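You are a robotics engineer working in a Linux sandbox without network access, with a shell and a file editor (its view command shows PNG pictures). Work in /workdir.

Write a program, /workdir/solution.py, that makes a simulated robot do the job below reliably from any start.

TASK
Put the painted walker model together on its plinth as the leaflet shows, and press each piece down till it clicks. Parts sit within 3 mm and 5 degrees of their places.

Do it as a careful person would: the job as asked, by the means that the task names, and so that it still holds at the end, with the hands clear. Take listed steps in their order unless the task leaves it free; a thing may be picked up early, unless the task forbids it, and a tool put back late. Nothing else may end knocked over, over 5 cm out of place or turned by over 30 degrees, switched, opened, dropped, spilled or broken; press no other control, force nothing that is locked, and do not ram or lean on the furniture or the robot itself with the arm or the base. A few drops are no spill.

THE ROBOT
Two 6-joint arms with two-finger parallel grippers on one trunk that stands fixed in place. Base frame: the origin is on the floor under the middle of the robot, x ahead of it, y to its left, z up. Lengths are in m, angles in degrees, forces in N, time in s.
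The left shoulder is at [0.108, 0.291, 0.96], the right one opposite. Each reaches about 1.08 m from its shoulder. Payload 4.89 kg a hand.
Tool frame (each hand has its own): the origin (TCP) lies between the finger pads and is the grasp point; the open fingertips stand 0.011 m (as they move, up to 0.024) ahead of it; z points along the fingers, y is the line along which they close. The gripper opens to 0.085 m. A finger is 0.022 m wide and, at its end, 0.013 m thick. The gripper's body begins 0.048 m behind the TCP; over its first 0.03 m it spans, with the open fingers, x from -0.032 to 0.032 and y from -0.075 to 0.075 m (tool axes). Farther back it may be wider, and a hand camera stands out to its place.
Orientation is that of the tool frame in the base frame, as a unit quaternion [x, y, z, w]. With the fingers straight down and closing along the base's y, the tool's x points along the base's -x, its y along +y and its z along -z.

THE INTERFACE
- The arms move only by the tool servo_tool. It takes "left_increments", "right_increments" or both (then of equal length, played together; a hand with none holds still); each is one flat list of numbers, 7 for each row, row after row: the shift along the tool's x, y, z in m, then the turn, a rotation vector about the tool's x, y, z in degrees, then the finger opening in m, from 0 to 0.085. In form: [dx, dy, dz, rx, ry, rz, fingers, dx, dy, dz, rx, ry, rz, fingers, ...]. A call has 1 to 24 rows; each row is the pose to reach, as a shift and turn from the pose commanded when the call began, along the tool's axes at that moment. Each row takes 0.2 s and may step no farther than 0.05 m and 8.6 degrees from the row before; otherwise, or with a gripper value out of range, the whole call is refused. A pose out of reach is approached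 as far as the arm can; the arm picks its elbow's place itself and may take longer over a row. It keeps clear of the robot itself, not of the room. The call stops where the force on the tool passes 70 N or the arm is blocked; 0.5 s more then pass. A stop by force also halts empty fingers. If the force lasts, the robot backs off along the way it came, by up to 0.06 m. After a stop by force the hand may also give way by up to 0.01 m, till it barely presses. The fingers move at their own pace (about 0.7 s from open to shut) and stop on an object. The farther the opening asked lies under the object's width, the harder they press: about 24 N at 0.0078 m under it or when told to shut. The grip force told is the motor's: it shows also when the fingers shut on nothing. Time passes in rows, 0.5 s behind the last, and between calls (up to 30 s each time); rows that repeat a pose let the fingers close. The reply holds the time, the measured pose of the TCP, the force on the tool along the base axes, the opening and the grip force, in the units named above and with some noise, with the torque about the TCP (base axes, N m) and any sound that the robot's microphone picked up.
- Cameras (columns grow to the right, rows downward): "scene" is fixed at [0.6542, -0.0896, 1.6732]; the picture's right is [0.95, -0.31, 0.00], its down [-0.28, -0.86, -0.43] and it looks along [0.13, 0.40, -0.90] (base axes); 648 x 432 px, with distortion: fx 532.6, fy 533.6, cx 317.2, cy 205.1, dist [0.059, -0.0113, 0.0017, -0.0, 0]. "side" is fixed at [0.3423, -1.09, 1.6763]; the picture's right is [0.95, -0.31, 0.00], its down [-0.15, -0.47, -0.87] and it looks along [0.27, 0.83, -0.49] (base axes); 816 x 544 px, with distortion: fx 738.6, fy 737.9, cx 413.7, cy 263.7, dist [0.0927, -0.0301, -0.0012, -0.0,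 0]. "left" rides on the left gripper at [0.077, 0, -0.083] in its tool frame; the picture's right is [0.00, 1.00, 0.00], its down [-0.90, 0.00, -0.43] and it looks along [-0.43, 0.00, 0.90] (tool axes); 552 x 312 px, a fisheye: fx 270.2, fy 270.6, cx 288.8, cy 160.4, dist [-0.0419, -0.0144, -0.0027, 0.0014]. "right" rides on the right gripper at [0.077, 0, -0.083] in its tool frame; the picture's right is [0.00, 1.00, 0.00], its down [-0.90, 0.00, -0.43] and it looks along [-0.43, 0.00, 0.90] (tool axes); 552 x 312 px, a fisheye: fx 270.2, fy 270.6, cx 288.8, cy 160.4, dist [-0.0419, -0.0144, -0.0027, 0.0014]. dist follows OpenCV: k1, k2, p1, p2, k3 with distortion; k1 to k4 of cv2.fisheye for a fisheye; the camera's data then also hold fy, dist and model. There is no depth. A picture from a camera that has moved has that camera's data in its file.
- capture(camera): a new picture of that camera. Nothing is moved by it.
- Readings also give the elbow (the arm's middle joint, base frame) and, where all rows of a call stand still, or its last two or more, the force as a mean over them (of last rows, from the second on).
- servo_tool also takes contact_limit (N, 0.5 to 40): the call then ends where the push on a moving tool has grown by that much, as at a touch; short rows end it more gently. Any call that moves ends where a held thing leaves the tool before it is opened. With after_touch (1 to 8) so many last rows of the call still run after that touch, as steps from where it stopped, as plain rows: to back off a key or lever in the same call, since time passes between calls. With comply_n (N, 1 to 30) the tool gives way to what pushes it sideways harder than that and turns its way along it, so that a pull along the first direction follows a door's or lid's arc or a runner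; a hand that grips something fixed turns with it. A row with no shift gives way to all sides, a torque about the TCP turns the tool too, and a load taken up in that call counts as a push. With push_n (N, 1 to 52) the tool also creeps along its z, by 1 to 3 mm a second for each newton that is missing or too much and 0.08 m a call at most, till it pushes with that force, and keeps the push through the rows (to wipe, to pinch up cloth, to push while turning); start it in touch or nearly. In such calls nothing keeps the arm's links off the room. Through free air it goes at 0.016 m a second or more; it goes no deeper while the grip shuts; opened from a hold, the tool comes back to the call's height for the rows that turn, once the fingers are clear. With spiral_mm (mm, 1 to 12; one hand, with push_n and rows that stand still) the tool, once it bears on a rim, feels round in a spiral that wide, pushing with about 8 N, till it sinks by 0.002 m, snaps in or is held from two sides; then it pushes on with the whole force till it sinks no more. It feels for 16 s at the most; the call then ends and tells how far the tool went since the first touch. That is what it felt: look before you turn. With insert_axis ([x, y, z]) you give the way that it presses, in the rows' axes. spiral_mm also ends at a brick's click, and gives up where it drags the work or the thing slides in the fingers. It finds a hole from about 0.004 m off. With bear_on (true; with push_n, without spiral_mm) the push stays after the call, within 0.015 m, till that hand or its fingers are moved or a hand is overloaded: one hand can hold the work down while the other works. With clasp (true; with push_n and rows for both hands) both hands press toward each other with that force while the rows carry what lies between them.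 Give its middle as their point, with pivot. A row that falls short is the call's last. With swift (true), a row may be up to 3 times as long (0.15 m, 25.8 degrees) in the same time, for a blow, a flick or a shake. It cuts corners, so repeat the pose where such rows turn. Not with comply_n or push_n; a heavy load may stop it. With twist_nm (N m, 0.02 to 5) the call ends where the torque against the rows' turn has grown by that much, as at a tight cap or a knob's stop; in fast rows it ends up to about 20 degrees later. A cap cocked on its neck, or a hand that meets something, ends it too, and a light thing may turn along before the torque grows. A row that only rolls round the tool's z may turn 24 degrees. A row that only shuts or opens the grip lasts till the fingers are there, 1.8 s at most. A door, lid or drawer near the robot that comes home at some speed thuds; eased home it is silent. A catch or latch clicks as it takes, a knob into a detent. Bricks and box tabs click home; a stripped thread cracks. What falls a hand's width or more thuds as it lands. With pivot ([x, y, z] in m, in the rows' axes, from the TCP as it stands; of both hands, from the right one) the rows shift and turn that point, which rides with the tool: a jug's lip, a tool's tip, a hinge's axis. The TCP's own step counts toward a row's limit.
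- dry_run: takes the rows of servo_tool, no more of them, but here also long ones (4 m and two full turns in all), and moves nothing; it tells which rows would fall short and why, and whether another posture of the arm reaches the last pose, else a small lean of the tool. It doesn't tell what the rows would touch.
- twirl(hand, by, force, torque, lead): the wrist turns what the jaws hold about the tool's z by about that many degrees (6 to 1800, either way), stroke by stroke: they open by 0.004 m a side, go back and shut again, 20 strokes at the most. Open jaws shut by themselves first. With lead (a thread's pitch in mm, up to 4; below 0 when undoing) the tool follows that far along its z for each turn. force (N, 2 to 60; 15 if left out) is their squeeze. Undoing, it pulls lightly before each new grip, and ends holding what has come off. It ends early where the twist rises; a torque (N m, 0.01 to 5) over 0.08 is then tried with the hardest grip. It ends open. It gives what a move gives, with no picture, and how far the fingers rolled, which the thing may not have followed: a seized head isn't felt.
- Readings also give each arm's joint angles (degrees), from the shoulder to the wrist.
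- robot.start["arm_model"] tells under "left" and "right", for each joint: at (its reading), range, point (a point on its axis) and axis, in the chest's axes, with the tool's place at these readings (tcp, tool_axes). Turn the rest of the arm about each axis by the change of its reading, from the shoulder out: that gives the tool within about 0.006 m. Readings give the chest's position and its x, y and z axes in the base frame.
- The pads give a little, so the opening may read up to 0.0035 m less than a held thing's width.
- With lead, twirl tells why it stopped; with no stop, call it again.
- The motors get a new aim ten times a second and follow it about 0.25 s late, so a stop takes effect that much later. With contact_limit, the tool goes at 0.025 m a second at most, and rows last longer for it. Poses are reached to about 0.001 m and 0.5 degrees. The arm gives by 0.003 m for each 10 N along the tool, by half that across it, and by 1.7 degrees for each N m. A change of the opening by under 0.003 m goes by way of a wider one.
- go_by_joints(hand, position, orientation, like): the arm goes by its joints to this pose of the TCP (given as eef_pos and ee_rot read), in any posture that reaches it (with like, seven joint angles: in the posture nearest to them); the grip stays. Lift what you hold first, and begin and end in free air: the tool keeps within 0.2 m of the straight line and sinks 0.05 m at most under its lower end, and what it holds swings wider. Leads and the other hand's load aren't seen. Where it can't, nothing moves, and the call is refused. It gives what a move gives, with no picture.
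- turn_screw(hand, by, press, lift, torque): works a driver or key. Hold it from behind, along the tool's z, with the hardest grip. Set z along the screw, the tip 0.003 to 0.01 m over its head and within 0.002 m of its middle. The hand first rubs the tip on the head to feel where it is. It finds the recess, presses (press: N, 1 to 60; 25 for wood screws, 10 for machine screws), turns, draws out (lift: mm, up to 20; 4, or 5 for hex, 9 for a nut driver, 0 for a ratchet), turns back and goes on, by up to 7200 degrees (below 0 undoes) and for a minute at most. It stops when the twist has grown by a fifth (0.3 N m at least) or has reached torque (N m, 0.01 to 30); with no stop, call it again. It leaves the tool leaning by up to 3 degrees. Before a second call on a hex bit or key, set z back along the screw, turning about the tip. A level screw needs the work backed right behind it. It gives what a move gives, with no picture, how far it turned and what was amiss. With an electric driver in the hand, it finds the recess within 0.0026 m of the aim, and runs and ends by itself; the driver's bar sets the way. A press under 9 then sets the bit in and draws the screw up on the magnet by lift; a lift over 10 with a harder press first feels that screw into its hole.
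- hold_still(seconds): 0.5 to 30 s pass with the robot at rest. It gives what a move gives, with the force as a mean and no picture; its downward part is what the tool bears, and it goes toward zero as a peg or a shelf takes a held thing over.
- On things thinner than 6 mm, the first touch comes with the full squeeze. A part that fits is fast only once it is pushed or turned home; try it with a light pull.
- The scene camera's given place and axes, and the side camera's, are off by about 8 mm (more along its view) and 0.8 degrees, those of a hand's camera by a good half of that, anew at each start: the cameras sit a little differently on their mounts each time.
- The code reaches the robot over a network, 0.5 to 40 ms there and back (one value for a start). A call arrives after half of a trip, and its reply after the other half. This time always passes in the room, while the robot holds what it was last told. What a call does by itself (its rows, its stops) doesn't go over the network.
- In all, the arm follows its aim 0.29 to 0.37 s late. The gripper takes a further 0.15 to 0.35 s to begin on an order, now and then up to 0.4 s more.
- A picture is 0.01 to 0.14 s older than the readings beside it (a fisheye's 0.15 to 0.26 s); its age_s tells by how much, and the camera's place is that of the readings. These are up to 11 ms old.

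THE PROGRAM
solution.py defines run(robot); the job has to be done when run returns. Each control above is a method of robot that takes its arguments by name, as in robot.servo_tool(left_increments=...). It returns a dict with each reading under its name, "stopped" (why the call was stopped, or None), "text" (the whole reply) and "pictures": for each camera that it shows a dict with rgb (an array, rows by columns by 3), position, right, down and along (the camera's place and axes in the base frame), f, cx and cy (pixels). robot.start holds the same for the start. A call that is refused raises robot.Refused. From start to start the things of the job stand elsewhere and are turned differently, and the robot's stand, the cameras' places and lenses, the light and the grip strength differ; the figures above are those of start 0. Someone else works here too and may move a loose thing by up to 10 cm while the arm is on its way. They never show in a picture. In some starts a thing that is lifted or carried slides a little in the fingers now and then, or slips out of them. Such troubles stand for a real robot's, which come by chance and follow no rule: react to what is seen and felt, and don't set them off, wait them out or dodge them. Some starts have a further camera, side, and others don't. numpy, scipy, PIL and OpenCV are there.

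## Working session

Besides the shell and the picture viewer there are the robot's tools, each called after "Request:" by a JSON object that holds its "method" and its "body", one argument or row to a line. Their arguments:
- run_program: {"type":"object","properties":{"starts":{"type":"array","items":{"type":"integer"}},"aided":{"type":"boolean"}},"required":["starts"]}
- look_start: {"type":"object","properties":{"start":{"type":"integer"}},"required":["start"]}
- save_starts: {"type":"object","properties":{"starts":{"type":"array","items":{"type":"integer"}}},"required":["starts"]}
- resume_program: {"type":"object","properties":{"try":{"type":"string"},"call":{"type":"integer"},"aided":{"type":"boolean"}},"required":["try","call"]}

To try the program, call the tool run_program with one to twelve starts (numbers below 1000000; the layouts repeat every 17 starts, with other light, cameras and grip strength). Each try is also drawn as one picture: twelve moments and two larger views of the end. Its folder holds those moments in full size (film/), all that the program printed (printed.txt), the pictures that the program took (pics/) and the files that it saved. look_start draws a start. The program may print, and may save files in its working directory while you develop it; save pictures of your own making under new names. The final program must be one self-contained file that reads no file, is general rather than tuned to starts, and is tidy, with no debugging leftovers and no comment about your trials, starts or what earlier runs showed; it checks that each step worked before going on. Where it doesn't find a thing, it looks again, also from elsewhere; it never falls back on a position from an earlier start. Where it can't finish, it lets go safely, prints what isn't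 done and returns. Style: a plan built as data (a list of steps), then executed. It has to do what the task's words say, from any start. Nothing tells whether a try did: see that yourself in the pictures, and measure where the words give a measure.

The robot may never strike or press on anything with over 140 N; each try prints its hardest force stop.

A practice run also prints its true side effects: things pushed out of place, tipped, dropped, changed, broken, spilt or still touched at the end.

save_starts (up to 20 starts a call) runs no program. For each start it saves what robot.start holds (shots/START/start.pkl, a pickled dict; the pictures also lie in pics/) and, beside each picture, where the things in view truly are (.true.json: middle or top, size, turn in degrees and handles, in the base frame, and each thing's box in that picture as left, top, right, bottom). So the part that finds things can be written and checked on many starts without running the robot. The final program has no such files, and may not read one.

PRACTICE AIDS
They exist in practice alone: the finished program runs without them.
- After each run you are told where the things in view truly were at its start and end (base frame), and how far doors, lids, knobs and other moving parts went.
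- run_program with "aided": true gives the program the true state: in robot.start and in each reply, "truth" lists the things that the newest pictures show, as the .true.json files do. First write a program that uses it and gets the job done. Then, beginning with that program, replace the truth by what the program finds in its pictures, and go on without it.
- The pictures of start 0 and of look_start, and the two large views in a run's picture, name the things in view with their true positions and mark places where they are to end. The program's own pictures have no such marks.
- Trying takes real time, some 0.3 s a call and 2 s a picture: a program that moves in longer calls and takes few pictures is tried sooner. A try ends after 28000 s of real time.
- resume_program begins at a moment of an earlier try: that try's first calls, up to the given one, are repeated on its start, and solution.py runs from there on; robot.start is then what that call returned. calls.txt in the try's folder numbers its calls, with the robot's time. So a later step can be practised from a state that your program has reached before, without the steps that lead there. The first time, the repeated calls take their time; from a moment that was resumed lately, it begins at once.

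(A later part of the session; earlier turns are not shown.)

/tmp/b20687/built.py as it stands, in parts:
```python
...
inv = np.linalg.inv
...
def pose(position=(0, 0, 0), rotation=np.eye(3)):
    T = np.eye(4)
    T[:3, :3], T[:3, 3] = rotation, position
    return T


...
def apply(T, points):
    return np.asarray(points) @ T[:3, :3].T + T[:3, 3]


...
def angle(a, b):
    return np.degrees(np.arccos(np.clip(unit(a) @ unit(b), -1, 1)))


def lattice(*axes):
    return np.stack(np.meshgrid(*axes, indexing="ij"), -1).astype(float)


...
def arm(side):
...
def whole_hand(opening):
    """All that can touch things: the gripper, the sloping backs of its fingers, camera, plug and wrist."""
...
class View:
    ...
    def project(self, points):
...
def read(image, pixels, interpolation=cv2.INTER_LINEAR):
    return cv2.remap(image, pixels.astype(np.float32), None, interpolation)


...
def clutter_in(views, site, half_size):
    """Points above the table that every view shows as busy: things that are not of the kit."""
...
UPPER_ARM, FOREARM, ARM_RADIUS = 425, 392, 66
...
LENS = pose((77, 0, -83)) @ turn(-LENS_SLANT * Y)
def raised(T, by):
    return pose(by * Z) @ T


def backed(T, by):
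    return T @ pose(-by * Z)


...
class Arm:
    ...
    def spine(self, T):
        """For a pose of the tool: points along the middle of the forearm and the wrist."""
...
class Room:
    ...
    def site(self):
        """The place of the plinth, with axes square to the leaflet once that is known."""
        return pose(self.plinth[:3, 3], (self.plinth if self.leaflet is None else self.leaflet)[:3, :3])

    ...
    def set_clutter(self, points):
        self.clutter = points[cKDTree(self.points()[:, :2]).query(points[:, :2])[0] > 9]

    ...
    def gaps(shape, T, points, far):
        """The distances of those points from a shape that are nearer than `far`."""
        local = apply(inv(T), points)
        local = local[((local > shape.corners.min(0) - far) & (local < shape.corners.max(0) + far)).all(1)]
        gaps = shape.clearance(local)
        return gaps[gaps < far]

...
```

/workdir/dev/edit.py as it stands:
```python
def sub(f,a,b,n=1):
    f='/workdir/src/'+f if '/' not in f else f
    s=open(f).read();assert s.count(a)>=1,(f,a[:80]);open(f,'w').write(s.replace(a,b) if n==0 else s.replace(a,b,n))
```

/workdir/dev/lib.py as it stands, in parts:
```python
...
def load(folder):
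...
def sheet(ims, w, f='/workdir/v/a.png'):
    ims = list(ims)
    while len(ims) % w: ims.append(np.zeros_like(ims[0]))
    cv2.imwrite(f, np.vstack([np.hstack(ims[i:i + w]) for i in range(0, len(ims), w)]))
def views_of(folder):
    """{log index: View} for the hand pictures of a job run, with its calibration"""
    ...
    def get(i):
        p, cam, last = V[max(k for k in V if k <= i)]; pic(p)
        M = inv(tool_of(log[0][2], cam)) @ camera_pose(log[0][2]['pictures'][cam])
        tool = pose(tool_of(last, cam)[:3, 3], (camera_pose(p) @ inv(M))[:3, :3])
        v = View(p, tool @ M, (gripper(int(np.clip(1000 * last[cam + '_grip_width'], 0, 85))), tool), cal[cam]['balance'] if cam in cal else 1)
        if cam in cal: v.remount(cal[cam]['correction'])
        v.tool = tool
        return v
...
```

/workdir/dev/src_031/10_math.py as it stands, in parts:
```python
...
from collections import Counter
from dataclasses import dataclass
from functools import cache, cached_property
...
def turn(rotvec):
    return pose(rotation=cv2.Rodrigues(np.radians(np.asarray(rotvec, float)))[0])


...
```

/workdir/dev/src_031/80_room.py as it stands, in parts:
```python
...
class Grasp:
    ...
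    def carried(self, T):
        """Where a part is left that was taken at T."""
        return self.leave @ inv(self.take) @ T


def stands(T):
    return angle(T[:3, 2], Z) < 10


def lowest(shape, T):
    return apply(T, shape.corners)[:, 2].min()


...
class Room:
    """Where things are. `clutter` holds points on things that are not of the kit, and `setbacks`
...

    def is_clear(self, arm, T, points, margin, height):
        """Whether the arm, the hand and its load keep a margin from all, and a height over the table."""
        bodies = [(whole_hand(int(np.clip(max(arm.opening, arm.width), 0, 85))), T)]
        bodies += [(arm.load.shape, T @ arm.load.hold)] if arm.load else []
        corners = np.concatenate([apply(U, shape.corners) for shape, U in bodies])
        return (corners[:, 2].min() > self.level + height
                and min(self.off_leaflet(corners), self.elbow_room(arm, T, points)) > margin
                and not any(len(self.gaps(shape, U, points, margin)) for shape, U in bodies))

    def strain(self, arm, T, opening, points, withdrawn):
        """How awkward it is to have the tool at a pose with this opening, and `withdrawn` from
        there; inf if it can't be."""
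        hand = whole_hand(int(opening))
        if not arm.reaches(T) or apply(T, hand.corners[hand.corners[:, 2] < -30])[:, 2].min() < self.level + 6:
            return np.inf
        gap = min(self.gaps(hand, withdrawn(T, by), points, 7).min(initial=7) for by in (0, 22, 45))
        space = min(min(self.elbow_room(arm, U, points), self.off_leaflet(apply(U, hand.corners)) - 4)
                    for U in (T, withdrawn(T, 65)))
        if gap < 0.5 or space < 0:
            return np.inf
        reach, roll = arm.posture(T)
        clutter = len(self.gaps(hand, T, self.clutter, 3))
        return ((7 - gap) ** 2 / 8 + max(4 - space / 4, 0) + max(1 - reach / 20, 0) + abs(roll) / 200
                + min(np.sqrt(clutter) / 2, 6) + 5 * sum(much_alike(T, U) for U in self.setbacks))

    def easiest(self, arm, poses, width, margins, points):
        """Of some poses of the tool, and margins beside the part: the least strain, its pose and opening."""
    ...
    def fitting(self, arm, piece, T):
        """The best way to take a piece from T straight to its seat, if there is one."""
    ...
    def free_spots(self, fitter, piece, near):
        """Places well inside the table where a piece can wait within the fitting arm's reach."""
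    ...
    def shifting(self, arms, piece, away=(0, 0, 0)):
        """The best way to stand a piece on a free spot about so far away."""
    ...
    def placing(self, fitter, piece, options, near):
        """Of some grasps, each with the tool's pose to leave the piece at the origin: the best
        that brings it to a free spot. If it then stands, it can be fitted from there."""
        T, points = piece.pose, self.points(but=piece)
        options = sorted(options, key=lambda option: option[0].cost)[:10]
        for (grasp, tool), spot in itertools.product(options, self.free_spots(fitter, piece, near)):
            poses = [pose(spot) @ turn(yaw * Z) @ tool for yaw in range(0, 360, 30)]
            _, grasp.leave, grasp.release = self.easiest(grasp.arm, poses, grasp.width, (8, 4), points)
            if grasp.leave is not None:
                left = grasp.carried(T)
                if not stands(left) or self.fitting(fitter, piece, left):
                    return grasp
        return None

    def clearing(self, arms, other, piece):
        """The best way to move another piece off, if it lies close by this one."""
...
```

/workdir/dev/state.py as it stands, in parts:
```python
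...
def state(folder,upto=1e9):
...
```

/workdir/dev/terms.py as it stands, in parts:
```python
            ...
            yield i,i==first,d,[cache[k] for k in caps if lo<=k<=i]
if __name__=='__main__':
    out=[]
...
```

```bash
cd /workdir; cat src/50_view.py; cat dev/replay.py; cat dev/rec_tail.py; cat dev/t_play.py
```

```text
# --------------------------------------------------------------------------------------
# Pictures
# --------------------------------------------------------------------------------------

def camera_pose(picture):
    axes = Rotation.from_matrix(np.column_stack([picture[k] for k in ("right", "down", "along")]))
    return pose(1000 * np.asarray(picture["position"]), axes.as_matrix())


class View:
    """A picture and its camera. `hand` is the (shape, pose) of the fingers that show in it."""

    def __init__(self, picture, told=None, hand=None, balance=1):
        self.rgb, self.hand, self.balance = picture["rgb"], hand, balance
        self.focal = np.array([picture["f"], picture["fy"]])
        self.centre = np.array([picture["cx"], picture["cy"]])
        self.dist = np.asarray(picture["dist"], float)
        self.fisheye = picture["model"] == "fisheye"
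        self.told = camera_pose(picture) if told is None else told
        self.remount(np.zeros(6))

    def remount(self, mount):
        """Correct the camera's told place by a shift and turn in its own axes."""
        self.pose = self.told @ twist(mount)
        self.eye = self.pose[:3, 3]

    def bend(self, t):
        k, t2 = self.dist, t * t
        return 1 + t2 * (k[0] + t2 * (k[1] + t2 * (k[2] + t2 * k[3])))

    def project(self, points):
        q = (points - self.eye) @ self.pose[:3, :3]
        if self.fisheye:
            r = np.hypot(q[..., 0], q[..., 1]) + 1e-9
            t = np.minimum(np.arctan2(r, q[..., 2]), 1.5)
            xy = q[..., :2] * (t * self.bend(t) / r)[..., None]
        else:
            k = self.dist
            a, b = np.moveaxis(np.clip(q[..., :2] / np.maximum(q[..., 2:], 1e-6), -1, 1), -1, 0)
            r2 = a * a + b * b
            g = 1 + r2 * (k[0] + r2 * (k[1] + r2 * k[4])) + 2 * (k[2] * b + k[3] * a)
            xy = np.stack([a * g + k[3] * r2, b * g + k[2] * r2], -1)
        return xy * self.focal + self.centre

    def on_level(self, pixels, z):
        """Where the rays through these pixels of a fisheye meet a level plane."""
        xy = (pixels - self.centre) / self.focal
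        t = r = norm(xy, axis=-1, keepdims=True) + 1e-9
        for _ in range(8):
            t = r / self.bend(t)
        rays = np.concatenate([xy * np.sin(t) / r, np.cos(t)], -1) @ self.pose[:3, :3].T
        return self.eye + rays * (z - self.eye[2]) / rays[..., 2:]

    @cached_property
    def smooth(self):
        return cv2.GaussianBlur(self.rgb.astype(np.float32), (0, 0), 0.6)

    def colours(self, pixels):
        return read(self.smooth, pixels) * np.float32(self.balance)

    def streaks(self, pixels):
        (left, top), (right, bottom) = np.maximum(pixels.min(0) - 2, 0).astype(int), (pixels.max(0) + 4).astype(int)
        return read(streaks(self.smooth[top:bottom, left:right], 0.02), pixels[None] - (left, top))[0]

    @cached_property
    def busy(self):
        """1 where the picture is crowded with edges, as on things and not on the bare table."""
        light = cv2.GaussianBlur(np.log(self.smooth + 20), (0, 0), 0.8)
        slope = norm(np.dstack([cv2.Sobel(light, -1, *order, scale=1 / 8) for order in ((1, 0), (0, 1))]), axis=2)
        disc = cv2.getStructuringElement(cv2.MORPH_ELLIPSE, (15, 15))
        return cv2.morphologyEx((slope > 0.035).astype(np.uint8), cv2.MORPH_CLOSE, disc)

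    @cached_property
    def frame(self):
        """1 where the lens gives a picture."""
        mask = np.zeros(self.rgb.shape[:2], np.uint8)
        mask[3:-3, 3:-3] = 1
        if self.fisheye:
            rows, columns = np.indices(mask.shape)
            mask[np.hypot(columns - mask.shape[1] / 2, rows - mask.shape[0] / 2) > 0.47 * mask.shape[1]] = 0
        return mask

    @cached_property
    def free(self):
        """1 where the picture shows the room, and not the camera's own hand."""
        mask = self.frame.copy()
        if self.hand:
            shape, T = self.hand
            for _, rings in shape.solids:
                corners = apply(T, rings.reshape(-1, 3))
                pixels = self.project((corners[:, None] + corners).reshape(-1, 3) / 2)
                cv2.fillConvexPoly(mask, cv2.convexHull(np.round(pixels).astype(np.int32)), 0)
        return cv2.erode(mask, np.ones((9, 9), np.uint8))

    def shows(self, points, others=()):
        """Which points lie in the picture, hidden neither by the hand nor by other (shape, pose)."""
        shown = read(self.frame, self.project(points)[None], cv2.INTER_NEAREST)[0] > 0
        rays = points - self.eye
        depth, ways = norm(rays, axis=1), unit(rays)
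        for shape, T in [*others, *filter(None, [self.hand])]:
            near = shown & (norm(np.cross(ways, apply(T, shape.middle) - self.eye), axis=1) < shape.radius)
            if near.any():
                shown[near] = shape.cast(apply(inv(T), self.eye), ways[near] @ T[:3, :3])[0] > depth[near] - 1
        return shown


def read(image, pixels, interpolation=cv2.INTER_LINEAR):
    return cv2.remap(image, pixels.astype(np.float32), None, interpolation)


def white_balance(views, site):
    """The gains that give the plinth's sand its own colour and brightness."""
    sand = apply(site, lattice(np.arange(-35, 36, 2), np.arange(18, 45, 2), [SAND])[:, :, 0])
    seen = np.concatenate([read(view.rgb, view.project(sand)).reshape(-1, 3) for view in views])
    return np.divide((183, 153, 110), np.maximum(np.median(seen, 0), 20))


def calibrate(views, site):
    """Find how a hand's camera really sits on its mount: so that all its pictures show the grains
    of the plinth's sand in the same places. Gives its shift and turn, and the sand's rise."""
    pitch, half = 0.5, 14
    grid = lattice(np.arange(-95, 95, pitch), np.arange(-85, 85, pitch), [SAND])[:, :, 0]
    spots = [(round((x + 95) / pitch), round((y + 85) / pitch))
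             for x in range(-54, 55, 12) for y in range(-42, 43, 12)
             if not (abs(x) > 40 and y < -20) and not (abs(x) < 36 and abs(y) < 14)]
    ground = apply(site, grid)
    guess = np.zeros(7)
    for reach in (30, 6, 2):
        grains = []
        for view in views:
            view.remount(guess)
            grey = read(view.smooth, view.project(ground + guess[6] * Z), cv2.INTER_CUBIC).mean(2)
            grains.append(cv2.GaussianBlur(grey, (0, 0), 1) - cv2.GaussianBlur(grey, (0, 0), 4))
        matches = []
        for (i, first), (j, second) in itertools.combinations(enumerate(views), 2):
            pairs = []
            for a, b in spots:
                wide = half + reach
                fit = cv2.matchTemplate(grains[j][a - wide:a + wide + 1, b - wide:b + wide + 1],
                                        grains[i][a - half:a + half + 1, b - half:b + half + 1], cv2.TM_CCOEFF_NORMED)
                _, best, _, (c, r) = cv2.minMaxLoc(fit)
                if best > 0.6 and 0 < min(c, r) and max(c, r) < 2 * reach:
                    shift = r + summit(*fit[r - 1:r + 2, c]) - reach, c + summit(*fit[r, c - 1:c + 2]) - reach, 0
                    pairs.append(apply(site, grid[a, b] + pitch * np.array([(0, 0, 0), shift])) + guess[6] * Z)
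            if pairs:
                here, there = np.array(pairs).transpose(1, 0, 2)
                matches.append((first, first.project(here), second, second.project(there)))
        if sum(len(match[1]) for match in matches) < 40:
            return None

        def misfit(six_and_level):
            for view in views:
                view.remount(six_and_level)
            z = ground[0, 0, 2] + six_and_level[6]
            gaps = [(one.on_level(p, z) - other.on_level(q, z))[:, :2].ravel() for one, p, other, q in matches]
            return np.r_[np.concatenate(gaps), six_and_level * (0.05, 0.05, 0.05, 0.4, 0.4, 0.4, 0.05)]

        guess = least_squares(misfit, guess, loss="cauchy", f_scale=1 if reach > 6 else 0.25).x
    for view in views:
        view.remount(guess)
    return guess


def summit(before, peak, after):
    """Where a parabola through three samples peaks, counted from the middle one."""
    return 0.5 * (before - after) / np.minimum(before - 2 * peak + after, -1e-9)


def trace(view, points, ways, reach):
    """Look for an edge within `reach` pixels across each model edge. Gives the change of the
    pixel distance per mm that the point moves, that distance, and the edge's contrast."""
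    pixels = view.project(points)
    per_mm = np.stack([view.project(points + 0.01 * axis) - pixels for axis in (X, Y, Z)], 1) / 0.01
    along = unit(np.einsum("ij,ijk->ik", ways, per_mm))
    across = along[:, ::-1] * (-1, 1)
    steps = np.arange(-reach - 1, reach + 1.01, 0.5)
    line = pixels[:, None] + steps[:, None] * across[:, None]
    profile = sum(read(view.smooth, line + k * along[:, None], cv2.INTER_CUBIC) for k in (-1, 0, 1)) / 3
    slope = norm(profile[:, 2:] - profile[:, :-2], axis=2)
    inner, steps = slope[:, 1:-1], steps[2:-2]
    peaks = (inner >= slope[:, 2:]) & (inner > slope[:, :-2])
    appeal = peaks * np.sqrt(inner) * np.exp(-0.5 * (steps / (0.6 * reach)) ** 2)
    best, each = appeal.argmax(1), np.arange(len(points))
    found = peaks[each, best]
    offset = steps[best] + 0.5 * summit(*(slope[each, best + k] for k in range(3)))
    return np.einsum("ijk,ik->ij", per_mm, across), np.where(found, offset, 0), found * inner[each, best]


def edges_in(view, shape, T, others):
    points, ways, weights = shape.outline(apply(inv(T), view.eye))
    points = apply(T, points)
    shown = view.shows(points, others) if len(points) else []
    return points[shown], ways[shown] @ T[:3, :3].T, weights[shown]


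def around(pitch, rings=1):
    """Shifts on a square grid, as starts for `align`."""
    steps = pitch * np.arange(-rings, rings + 1)
    return lattice(steps, steps, *[[0]] * 4).reshape(-1, 6)


def align(shape, T, views, others, doubt, pivot=None, starts=around(0, 0)):
    """Move a shape from the pose T till its edges lie on those in the pictures. `doubt` tells how
    far it may be off in each shift and turn, in the axes of `pivot` (level, if not given); the
    search begins at each of `starts`, and the best fit is taken."""
    pivot = pose(apply(T, shape.middle)) if pivot is None else pivot
    edges = [(view, *edges_in(view, shape, T, others)) for view in views]
    edges = [edge for edge in edges if len(edge[1])]
    stiffness, fits = 1 / np.square(doubt), [(-np.inf, np.zeros(6))]
    for change in np.array(starts if edges else [], float):
        for reach in (4, 3, 2.5, 2, 2):
            move, terms = pivot @ twist(change) @ inv(pivot), []
            for view, points, ways, weights in edges:
                points = apply(move, points)
                gain, offsets, contrast = trace(view, points, ways @ move[:3, :3].T, reach)
                gain, lever = gain @ pivot[:3, :3], apply(inv(pivot), points) - change[:3]
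                rows = np.c_[gain, np.radians(np.cross(lever, gain))]
                terms.append((rows, offsets, weights * np.minimum(contrast / 20, 1)))
            rows, offsets, weights = map(np.concatenate, zip(*terms))
            step = np.zeros(6)
            for slack in (0.5, 0.35, 0.25, 0.25):
                trust = weights / (1 + ((offsets - rows @ step) / (slack * reach)) ** 2)
                step = np.linalg.solve(rows.T @ (rows * trust[:, None]) + np.diag(stiffness),
                                       rows.T @ (trust * offsets) - stiffness * change)
            change += step
        fits.append((trust.sum() - stiffness @ change ** 2, change))
    return pivot @ twist(max(fits, key=lambda fit: fit[0])[1]) @ inv(pivot) @ T
"""a Job with a run's knowledge, for offline searches on its pictures"""
from state import *
import built
def job_at(folder,upto):
    room,arms,cur=state(folder,upto);log,E,get=views_of('/workdir/runs/'+folder)
    job=Job.__new__(Job);job.room,job.arms=room,arms
    caps=[i for i,(n,kw,o) in enumerate(log) if n=='capture' and kw['camera'] in('left','right')]
    cal=[i for w,i,d in E if w=='calibrated'][0];plan=[i for w,i,d in E if w=='plan'][0]
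    job.first_views=[get(i) for i in caps if i<=cal][-9:]
    r0=state(folder,plan-0.5)[0] if 0 else None
    first=Room();first.plinth=room.plinth
    for w,i,d in E:
        if w=='plan':break
        if w=='found':
            p=min((p for p in first.pieces if p.kind.name==d['name']),key=lambda p:p.pose is not None);p.pose=d['pose']
            room.pieces[first.pieces.index(p)].rating=d['rating']
    job.first_places=cKDTree(first.points());job.kinds_seen={p.kind for p in first.pieces}
    def identify(pieces,sightings,views):
        job.last=sorted(sightings,key=lambda s:-s.rating);return share_out(sightings,pieces)[0]
    job.identify=identify
    return job,cur,(lambda a,b:[get(i) for i in caps if a<=i<=b])
def show(job,n=5):
    shown=[]
    for s in job.last:
        if len(shown)<n and all(norm(s.middle-o.middle)>20 or (o is job.last[0] and len(shown)<2) for o in shown):
            shown.append(s);print('   %.2f'%s.rating,np.round(getattr(s,'raw',0),2),s.middle.round(),'tilt %.0f'%angle(s.pose[:3,2],Z))


class _Rec:
    def __init__(s, robot):
        s._r = robot; s.start = robot.start; s.Refused = robot.Refused; s.log = [('start', {}, s._slim(robot.start))]
    def _slim(s, o):
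        o = dict(o)
        if 'pictures' in o: o['pictures'] = {k: {a: b for a, b in v.items() if a != 'rgb'} for k, v in o['pictures'].items()}
        return o
    def __getattr__(s, name):
        def f(**kw):
            try: o = getattr(s._r, name)(**kw)
            except s.Refused as e:
                s.log.append((name, kw, {'refused': str(e)})); raise
            s.log.append((name, kw, s._slim(o))); return o
        return f
_run = run
EVENTS = []
def LOG(what, **data):
    import time
    EVENTS.append((what, len(_R.log) - 1, dict(data, cpu=time.process_time())))
def run(robot):
    import pickle, traceback
    global _R
    r = _R = _Rec(robot)
    try: _run(r)
    except Exception: print(traceback.format_exc()[-900:])
    pickle.dump(r.log, open('log.pkl', 'wb'))
    pickle.dump(EVENTS, open('events.pkl', 'wb'))
"""replay a recorded try: peak memory and cpu between calls, and how far the calls differ"""
from lib import *
import built
def mem():
class Done(BaseException): pass
class Play:
    class Refused(Exception): pass
    def __init__(s,folder,upto):
        s.log=load(folder);s.i=0;s.upto=upto;s.start=s.give(0);s.peak=0;s.t=time.process_time();s.diff=0
    def give(s,i):
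        o=dict(s.log[i][2])
        if 'pictures' in o: o['pictures']={k:pic(dict(p)) for k,p in o['pictures'].items()}
        return o
    def __getattr__(s,name):
        def f(**kw):
            s.i+=1;m=mem();t=time.process_time()
            if m[1]>s.peak+8 or t-s.t>4: print(s.i,name,'rss/peak/anon',m,'cpu %.1f'%(t-s.t),'diff %.4f'%s.diff,flush=True);s.peak=m[1]
            if s.i>=min(s.upto,len(s.log)) or s.log[s.i][0]!=name: print('end at',s.i,'of',len(s.log),m,'diff %.4f'%s.diff,'cpu %.0f'%t);raise Done
            for k,v in kw.items():
                if k.endswith('increments'):
                    w=s.log[s.i][1].get(k,[0]*7);d=np.abs(np.subtract(v[-7:],w[-7:])*(1000,1000,1000,1,1,1,1000)).max();s.diff=max(s.diff,d)
            o=s.give(s.i);s.t=time.process_time();return o
        return f
print('imported',mem())
r=Play('/workdir/runs/'+sys.argv[1],int(sys.argv[2]));print('loaded',mem())
try: run(r);print('ran to end',mem(),'diff %.4f'%r.diff,'cpu %.0f'%time.process_time())
except Done: pass
```

```bash
cd /workdir/dev; export OMP_NUM_THREADS=1 OPENBLAS_NUM_THREADS=1; cat > t_clut.py <<'E'
"""clutter of dev runs: cached rooms in clut_RUN.pkl and a top view"""
from state import *
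def room_of(run):
    f='/workdir/runs/'+run;log,E,get=views_of(f)
    lf=[i for w,i,d in E if w=='leaflet'][0];plan=[i for w,i,d in E if w=='plan'][0]
    caps=[i for i,(n,kw,o) in enumerate(log) if n=='capture' and kw['camera'] in('left','right') and i<=lf][-13:]
    room,arms,_=state(run,plan);V=[get(i) for i in caps]
    return room,arms,V
def top(room,V,site,half=(430,280),pitch=1.4):
    g=apply(site,lattice(np.arange(half[1],-half[1],-pitch),np.arange(-half[0],half[0],pitch),[0])[:,:,0][...,(1,0,2)]);tot=0;im=0
    for v in V:
        px=v.project(g);r=v.eye-g;w=read(v.free,px,cv2.INTER_NEAREST)*(r[...,2]/(r*r).sum(-1))**8*1e18
        tot=tot+w;im=im+w[...,None]*read(v.rgb,px)
    im=(im/(tot[...,None]+1e-12))[...,::-1].astype(np.uint8).copy()
    c=apply(inv(site),room.clutter)
    for x,y,z in c[np.argsort(c[:,2])]:
        col=cv2.applyColorMap(np.uint8([[z/105*255]]),cv2.COLORMAP_JET)[0,0].tolist()
        cv2.circle(im,(int((x+half[0])/pitch),int((half[1]-y)/pitch)),1,col,-1)
    return im
if __name__=='__main__':
    ims=[]
    for run in sys.argv[1:]:
        room,arms,V=room_of(run);site=room.site@pose(100*Y)
        room.set_clutter(clutter_in(V,site,(430,280)))
        im=top(room,V,site);cv2.putText(im,'%s %d'%(run,len(room.clutter)),(4,16),0,.55,(0,255,0),2);ims.append(im)
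    sheet(ims,3)
E
ls -d ../runs/02[2-5]_start* | sed 's/.*runs.//' | while read r; do [ -f ../runs/$r/events.pkl ] && echo -n "$r($(( ${r#*start} % 17 ))) "; done; echo
```

```text
022_start1001(15) 022_start1011(8) 022_start1012(9) 022_start1013(10) 022_start1014(11) 022_start1015(12) 022_start1016(13) 022_start1017(14) 022_start1018(15) 023_start11(11) 023_start13(13) 023_start15(15) 023_start4(4) 024_start11(11) 024_start13(13) 024_start15(15) 025_start1019(16) 025_start1020(0) 025_start1021(1) 025_start1022(2) 025_start1023(3) 025_start1024(4) 025_start1025(5) 025_start1026(6) 025_start1027(7) 025_start1028(8) 
```

```bash
cd /workdir/dev; export OMP_NUM_THREADS=1 OPENBLAS_NUM_THREADS=1; timeout 500 python3 t_clut.py 025_start1025 025_start1019 025_start1020 025_start1021 025_start1022 025_start1023 025_start1024 025_start1026 025_start1027
```

```text
(no output)
```

View /workdir/v/a.png

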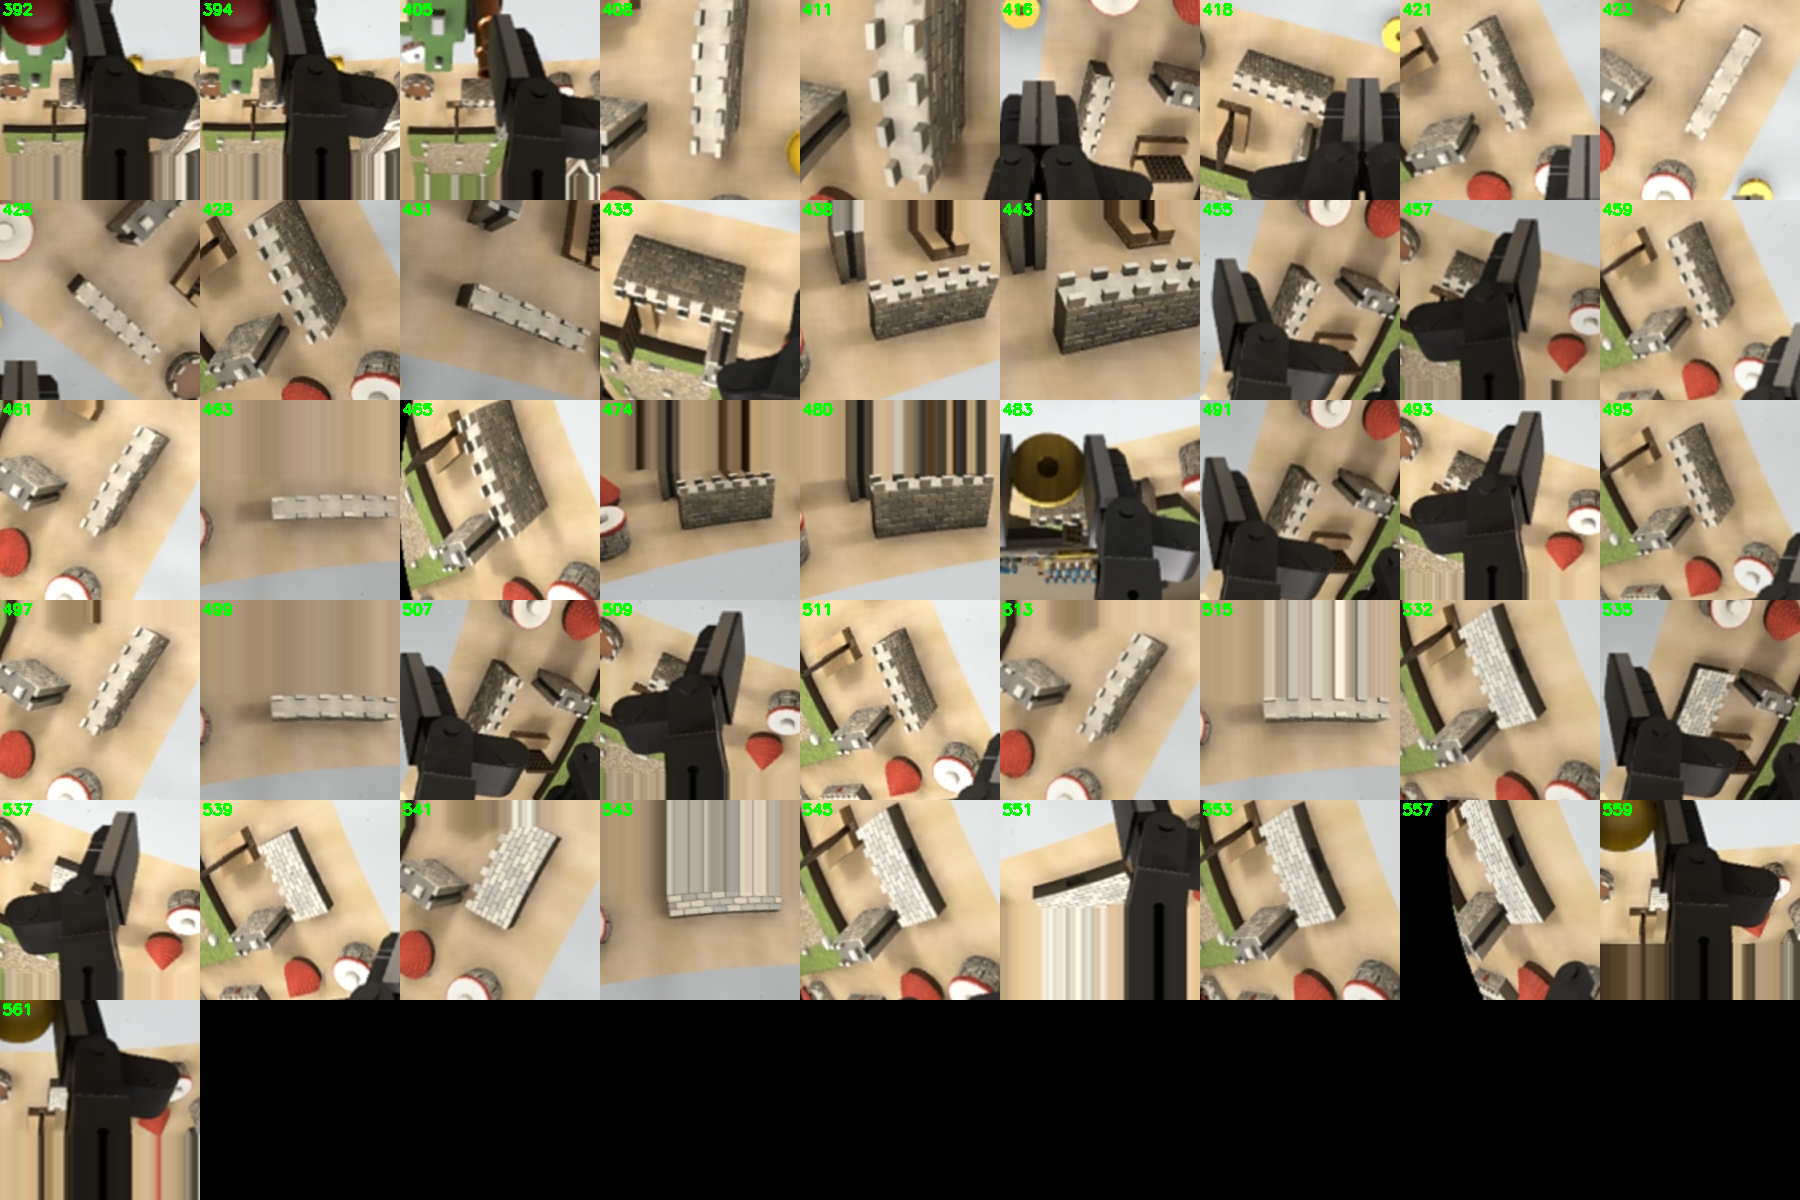

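```bash
cd /workdir/dev; export OMP_NUM_THREADS=1 OPENBLAS_NUM_THREADS=1; ls -l --time-style=full-iso ../v/a.png; timeout 300 python3 t_clut.py 025_start1025; echo rc $?; ls -l --time-style=full-iso ../v/a.png
```

```text
-rw-r--r-- 1 agent agent 2767284 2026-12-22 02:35:42.589961411 +0000 ../v/a.png
rc 0
-rw-r--r-- 1 agent agent 398124 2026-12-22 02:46:36.757983956 +0000 ../v/a.png
```

```bash
cd /workdir/dev; export OMP_NUM_THREADS=1 OPENBLAS_NUM_THREADS=1; python3 - <<'E'
from edit import sub
sub('/workdir/dev/t_clut.py',"col=cv2.applyColorMap(np.uint8([[z/105*255]]),cv2.COLORMAP_JET)[0,0].tolist()","col=JET[int(z/105*255)]")
sub('/workdir/dev/t_clut.py',"def room_of","JET=cv2.applyColorMap(np.arange(256,dtype=np.uint8)[None],cv2.COLORMAP_JET)[0].tolist()\ndef room_of")
E
time timeout 200 python3 t_clut.py 025_start1025 025_start1019 025_start1020 025_start1021 025_start1022 025_start1023 025_start1024 025_start1026 025_start1027
```

```text
real	0m23.687s
user	0m22.275s
sys	0m1.415s
```

View /workdir/v/a.png

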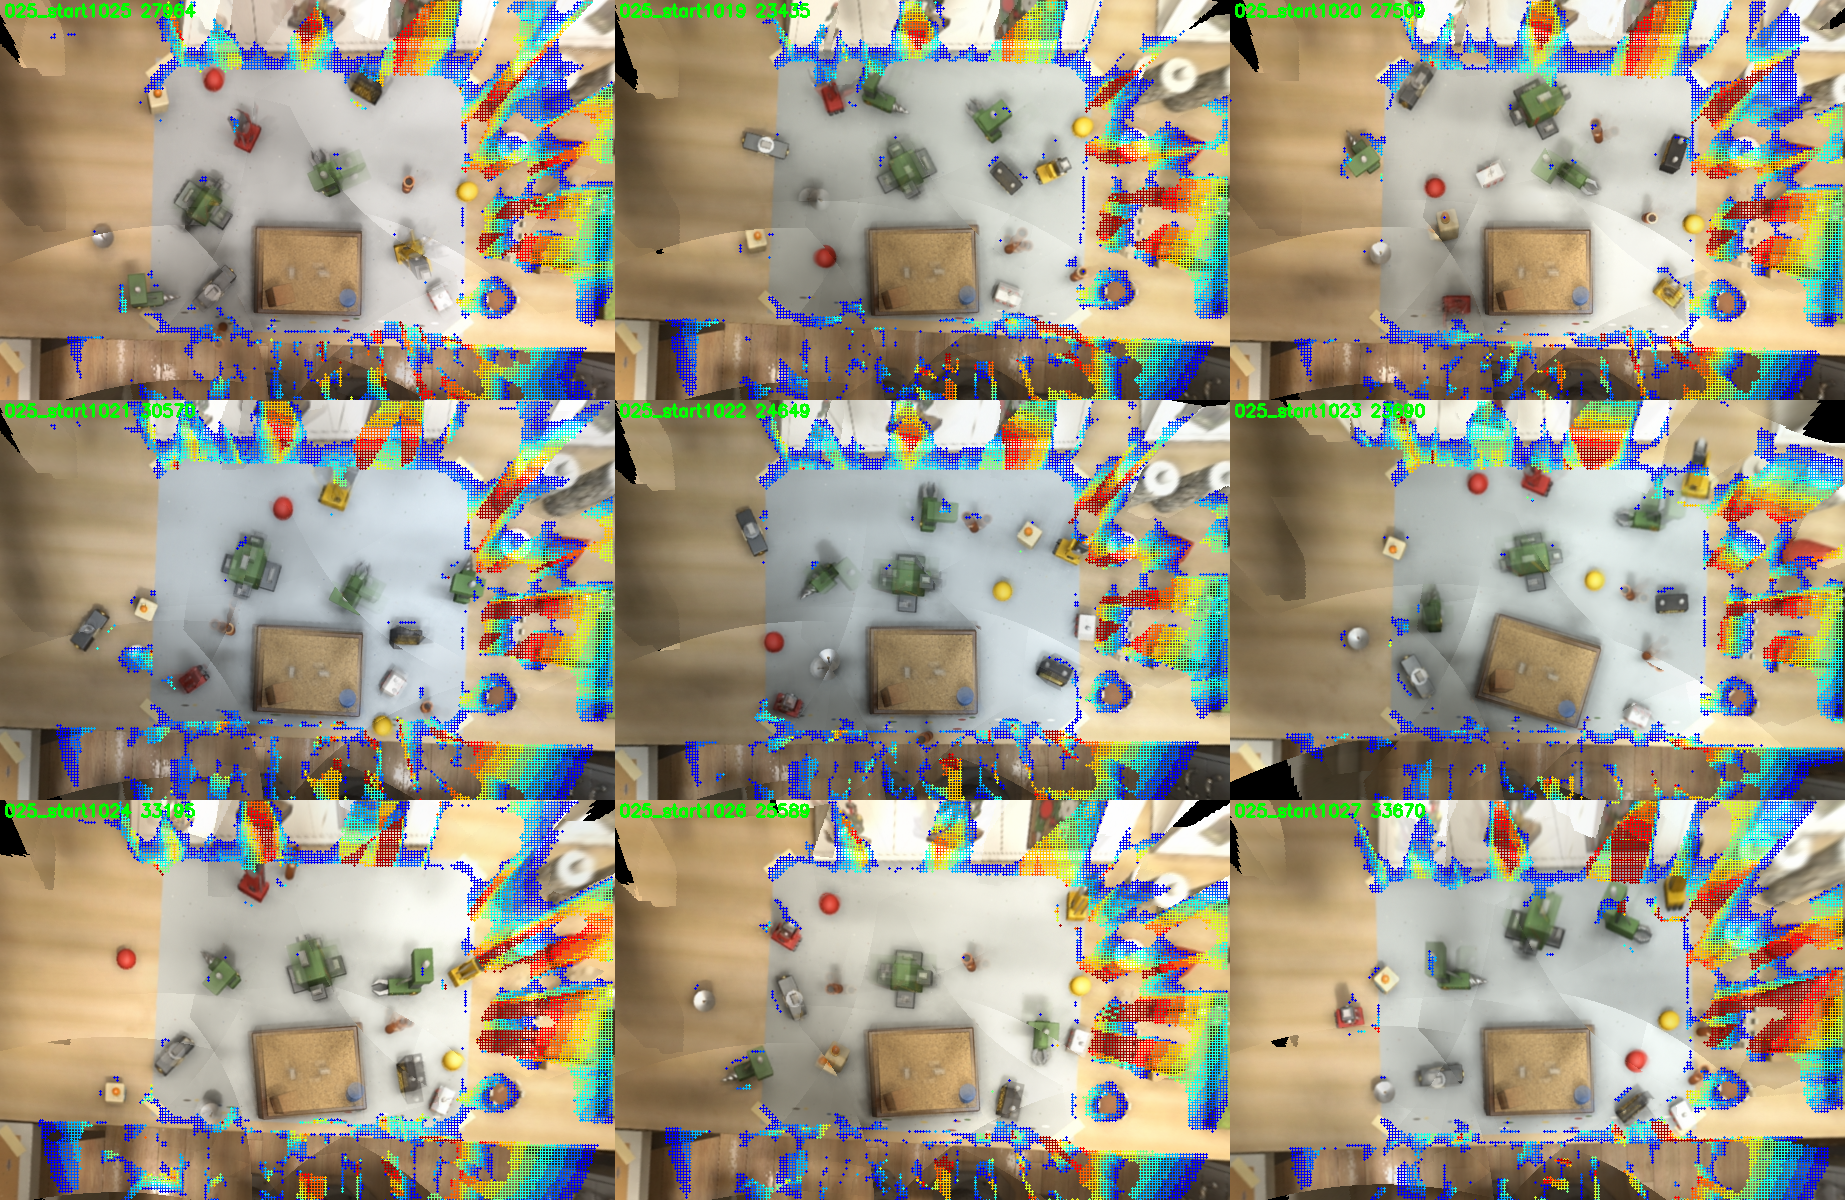

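```bash
cd /workdir/dev; export OMP_NUM_THREADS=1 OPENBLAS_NUM_THREADS=1; cat > t_clut2.py <<'E'
from t_clut import *
def clut(run):
    f='/workdir/dev/clut_%s.npy'%run;room,arms,V=room_of(run)
    if not os.path.exists(f): room.set_clutter(clutter_in(V,room.site@pose(100*Y),(430,280)));np.save(f,np.float32(room.clutter))
    room.clutter=np.load(f).astype(float);return room,arms
def counts(room,arm,T,opening):
    hand=whole_hand(int(opening));C=room.clutter;low=C[C[:,2]<room.level+55]
    return (len(room.gaps(hand,T,C,3)),len(room.gaps(hand,T,low,3)),max(len(room.gaps(hand,backed(T,b),low,3)) for b in(0,30,65)),
       int((cdist(arm.spine(T),low).min(0)<ARM_RADIUS).sum()))
if __name__=='__main__':
    room,arms=clut('025_start1025')
    for n in(438,443,447,474,480,483,502,517,520,524):
        j=json.load(open('/workdir/runs/031_start1059/pics/%d_left.json'%n));T=pose(1000*np.array(j['position']),np.c_[-np.array(j['down']),j['right'],j['along']])@inv(LENS)
        if n in(447,483,524): T=raised(T,-28)
        print(n,'lean %.0f'%angle(T[:3,2],-Z),counts(room,arms[0],T,44))
    rows=[]
    for f in sorted(glob.glob('/workdir/runs/02[5-9]_*')+glob.glob('/workdir/runs/030_*')):
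        if not os.path.exists(f+'/events.pkl'): continue
        run=os.path.basename(f);room,arms=clut(run);E=pickle.load(open(f+'/events.pkl','rb'))
        for w,i,d in E:
            if w=='plan': p=d
            if w=='pregrasp': arm=[a for a in arms if a.side==d['side']][0];op=d['opening'];rows.append((counts(room,arm,d['take'],op),run,i,'take',d['name'],round(angle(d['take'][:3,2],-Z)),p['fitting'],round(p['tilt'])))
            if w=='released' and not p['fitting']: rows.append((counts(room,arm,d['tool'],op),run,i,'leave',p['name'],round(angle(d['tool'][:3,2],-Z)),p['fitting'],round(p['tilt'])))
    print(len(rows))
    for r in sorted(rows,key=lambda r:-r[0][2]-r[0][3])[:40]: print(*r)
    A=np.array([r[0] for r in rows if r[6]]);print('fitting takes',len(A),np.percentile(A,(50,75,90,95,99,100),axis=0))
E
time timeout 400 python3 t_clut2.py
```

```text
438 lean 43 (0, 0, 0, 0)
443 lean 43 (5, 5, 5, 0)
447 lean 47 (763, 473, 473, 0)
474 lean 56 (0, 0, 0, 0)
480 lean 56 (8, 4, 4, 0)
483 lean 36 (0, 0, 0, 0)
502 lean 43 (125, 0, 0, 0)
517 lean 24 (0, 0, 0, 0)
520 lean 24 (140, 0, 0, 0)
524 lean 66 (1293, 535, 535, 233)
513
(264, 18, 18, 1213) 029_start7 154 leave signal pod 65 False 142
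(1301, 759, 759, 0) 028_start4 190 take radar dish 43 False 180
(1280, 740, 740, 0) 028_start4 168 take radar dish 43 False 179
(1221, 704, 704, 0) 028_start4 217 take radar dish 43 False 179
(987, 495, 495, 0) 028_start4 146 take radar dish 43 False 178
(752, 336, 336, 0) 028_start4 244 take radar dish 43 False 178
(5, 0, 0, 302) 029_start7 539 leave red leg 54 False 99
(416, 251, 251, 0) 029_start7 365 leave red dome 66 False 176
(0, 0, 0, 209) 028_start13 158 leave exhaust pipe 55 False 90
(379, 198, 198, 0) 029_start7 312 leave red dome 70 False 171
(282, 167, 167, 0) 029_start21 36 take signal pod 0 False 0
(286, 164, 164, 0) 029_start7 93 take signal pod 0 False 0
(494, 163, 163, 0) 028_start13 214 leave drill arm 57 False 93
(276, 160, 160, 0) 028_start7 91 take signal pod 0 False 0
(197, 158, 158, 0) 025_start1024 352 take signal pod 0 True 0
(256, 156, 156, 0) 030_start21 416 take signal pod 0 True 0
(155, 153, 153, 0) 029_start0 69 leave hip block 64 False 90
(340, 148, 148, 0) 025_start1027 55 take yellow leg 50 False 0
(239, 130, 130, 0) 025_start1021 310 take yellow dome 0 True 0
(155, 109, 109, 0) 025_start1026 54 take yellow leg 12 False 0
(345, 102, 102, 0) 029_start7 397 leave red dome 55 False 179
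(122, 98, 98, 0) 030_start9 432 take exhaust pipe 0 True 0
(176, 97, 97, 0) 030_start3 304 take signal pod 0 True 0
(112, 93, 93, 0) 025_start1019 275 take yellow dome 0 True 0
(86, 86, 86, 0) 029_start0 35 take hip block 0 False 0
(83, 83, 83, 0) 025_start1020 77 take hip block 0 True 0
(143, 83, 83, 0) 025_start1027 352 take signal pod 0 True 0
(88, 55, 55, 25) 028_start4 332 leave engine 53 False 91
(154, 78, 78, 0) 025_start1019 297 take signal pod 12 False 0
(227, 78, 78, 0) 025_start1022 65 take yellow leg 0 True 0
(90, 78, 78, 0) 025_start1026 134 take engine 0 True 0
(79, 68, 68, 0) 025_start1027 222 take exhaust pipe 0 True 0
(241, 68, 68, 0) 030_start3 63 take yellow leg 12 True 0
(105, 66, 66, 0) 025_start1027 187 take engine 0 True 0
(244, 66, 66, 0) 030_start3 90 take yellow leg 12 True 0
(77, 63, 63, 0) 028_start7 182 take engine 12 False 0
(0, 0, 0, 63) 029_start10 278 leave exhaust pipe 61 False 91
(69, 56, 56, 0) 028_start9 133 take exhaust pipe 12 False 0
(52, 52, 52, 0) 025_start1022 123 take engine 0 True 0
(84, 50, 50, 0) 025_start1027 243 take exhaust pipe 12 True 0
fitting takes 218 [[  0.     0.     0.     0.  ]
 [  8.     5.75   5.75   0.  ]
 [ 56.    34.5   34.5    0.  ]
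 [120.3   68.    68.     0.  ]
 [240.66 124.56 124.56   0.  ]
 [256.   158.   158.     0.  ]]
real	0m41.708s
user	0m40.486s
sys	0m1.619s
```

```bash
cd /workdir/dev; export OMP_NUM_THREADS=1 OPENBLAS_NUM_THREADS=1; head -22 ../src/10_math.py; python3 - <<'E'
from edit import sub
sub('80_room.py','''    def is_clear(self, arm, T''','''    def intrusion(self, arm, hand, T):
        """A cost for reaching into the clutter: mild at its fringe, which may be bare table, and
        steep farther in."""
        spine = arm.spine(T)
        high = self.clutter[self.clutter[:, 2] > spine[:, 2].min() - ARM_RADIUS]
        count = len(self.gaps(hand, T, self.clutter, 3)) + np.sum(cdist(spine, high).min(0) < ARM_RADIUS)
        return min(np.sqrt(count) / 2, 6) + max(count - 250, 0) / 10

    def is_clear(self, arm, T''')
sub('80_room.py','''        clutter = len(self.gaps(hand, T, self.clutter, 3))
''','')
sub('80_room.py','''+ min(np.sqrt(clutter) / 2, 6) + 5 * sum(''','''+ self.intrusion(arm, hand, T) + 5 * sum(''')
sub('80_room.py','''        options = sorted(options, key=lambda option: option[0].cost)[:10]
        for (grasp, tool), spot in itertools.product(options, self.free_spots(fitter, piece, near)):
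            poses = [pose(spot) @ turn(yaw * Z) @ tool for yaw in range(0, 360, 30)]
            _, grasp.leave, grasp.release = self.easiest(grasp.arm, poses, grasp.width, (8, 4), points)
            if grasp.leave is not None:
                left = grasp.carried(T)
                if not stands(left) or self.fitting(fitter, piece, left):
                    return grasp
        return None
''','''        options = sorted(options, key=lambda option: option[0].cost)[:10]
        best, least = None, np.inf
        for (grasp, tool), (rank, spot) in itertools.product(options, enumerate(self.free_spots(fitter, piece, near))):
            if grasp.cost + rank / 3 + 2.5 < least:
                poses = [pose(spot) @ turn(yaw * Z) @ tool for yaw in range(0, 360, 30)]
                strain, leave, release = self.easiest(grasp.arm, poses, grasp.width, (8, 4), points)
                move = replace(grasp, cost=grasp.cost + rank / 3 + strain, leave=leave, release=release)
                if move.cost < least and (not stands(move.carried(T)) or self.fitting(fitter, piece, move.carried(T))):
                    best, least = move, move.cost
        return best
''')
sub('10_math.py','from dataclasses import dataclass','from dataclasses import dataclass, replace')
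E
cat > t_place.py <<'E'
"""fallen parts near the castle with a tall model: clutter overlap of the planned take and leave, old and new"""
from t_clut2 import *
import importlib.util
spec=importlib.util.spec_from_file_location('old','/workdir/dev/final_031.py');old=importlib.util.module_from_spec(spec);sys.modules['old']=old;spec.loader.exec_module(old)
rng=np.random.default_rng(int(sys.argv[2]))
room,arms=clut(sys.argv[1])
class OldRoom(Room):
    strain=old.Room.strain;placing=old.Room.placing
for k,p in enumerate(room.pieces):
    if k<11: p.fitted=True;p.pose=None
piece=room.pieces[11];start=piece.pose
for n in range(int(sys.argv[3])):
    spot=apply(room.site,(rng.uniform(100,200),rng.uniform(60,200),0));tilt=rng.choice([180,180,130]);piece.tumbles=int(rng.integers(3))
    T=pose(spot)@turn(rng.uniform(0,360)*Z)@turn((tilt-rng.uniform(0,3))*X);piece.pose=raised(T,room.level-lowest(piece.kind.shape,T))
    s='%s tilt %d tumbles %d'%(spot[:2].round(),tilt,piece.tumbles)
    for cls in(OldRoom,Room):
        room.__class__=cls;t=time.time();g=room.shifting(arms,piece)
        s+=' || none' if not g else ' || %s take %s leave %s at %s lean %.0f left %.0f %.1fs'%(g.arm.side[0],counts(room,g.arm,g.take,g.opening)[::3],counts(room,g.arm,g.leave,g.release)[::3],g.leave[:2,3].round(),angle(g.leave[:3,2],-Z),angle(g.carried(piece.pose)[:3,2],Z),time.time()-t)
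    print(s,flush=True)
E
(timeout 280 python3 t_place.py 025_start1025 0 9 > /tmp/p1.txt 2>&1 &  timeout 280 python3 t_place.py 025_start1027 1 9 > /tmp/p2.txt 2>&1; wait); cat /tmp/p1.txt /tmp/p2.txt
```

```text
"""Put the walker model together on its plinth.

The parts are known by their shapes and paints. One hand's camera is trued on the plinth, and
then finds them on the table. Each is taken in the leaflet's order, aimed by that camera, pressed
down till it clicks, and looked at. A part that has moved, slipped or fallen is looked for again.
The plan, a list of steps, stands at the end of this file.
"""

import contextlib
import itertools
from collections import Counter
from dataclasses import dataclass
from functools import cache, cached_property

import cv2
import numpy as np
from scipy.optimize import least_squares
from scipy.spatial import ConvexHull, cKDTree
from scipy.spatial.distance import cdist
from scipy.spatial.transform import Rotation

X, Y, Z = np.eye(3)
[864. 113.] tilt 180 tumbles 0 || l take (0, 0) leave (0, 0) at [865. 130.] lean 36 left 90 33.7s || l take (0, 0) leave (0, 0) at [865. 130.] lean 36 left 90 35.7s
[912.  87.] tilt 130 tumbles 2 || l take (0, 0) leave (0, 0) at [890. 174.] lean 80 left 47 1.4s || l take (0, 0) leave (0, 0) at [890. 174.] lean 80 left 47 1.4s
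[827.  95.] tilt 180 tumbles 2 || l take (1, 0) leave (1205, 0) at [858. 110.] lean 57 left 90 43.2s || l take (1, 0) leave (0, 0) at [893. 165.] lean 57 left 90 42.4s
[946. 162.] tilt 180 tumbles 1 || l take (13, 0) leave (390, 0) at [884. 143.] lean 54 left 90 15.5s || l take (13, 0) leave (0, 0) at [887. 299.] lean 54 left 90 17.0s
[842. 174.] tilt 180 tumbles 2 || l take (1, 0) leave (237, 0) at [865. 151.] lean 55 left 90 44.4s || l take (1, 0) leave (0, 0) at [887. 306.] lean 55 left 90 40.0s
[1001.   18.] tilt 180 tumbles 0 || r take (34, 83) leave (60, 0) at [841.  25.] lean 40 left 90 13.7s || r take (59, 0) leave (125, 0) at [840.  23.] lean 47 left 90 15.8s
[984.  27.] tilt 180 tumbles 1 || r take (5, 130) leave (60, 0) at [841.  25.] lean 40 left 90 15.9s || r take (3, 0) leave (118, 0) at [838.  25.] lean 47 left 90 17.6s
[942.  -4.] tilt 130 tumbles 0 || r take (385, 0) leave (2055, 0) at [843.  17.] lean 64 left 22 1.7s || l take (25, 0) leave (13, 0) at [924. 268.] lean 64 left 41 1.7s
[887.  27.] tilt 180 tumbles 1 || l take (1, 0) leave (241, 0) at [836.  26.] lean 48 left 90 37.5s || l take (0, 0) leave (18, 0) at [889. 314.] lean 60 left 97 35.6s
[906.  -3.] tilt 180 tumbles 1 || l take (71, 0) leave (28, 0) at [892. 314.] lean 64 left 90 28.0s || l take (71, 0) leave (4, 0) at [847. 315.] lean 64 left 90 24.5s
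[943.  -2.] tilt 130 tumbles 0 || l take (0, 0) leave (194, 0) at [834.  19.] lean 49 left 90 2.7s || l take (0, 0) leave (12, 0) at [895. 320.] lean 49 left 90 2.9s
```

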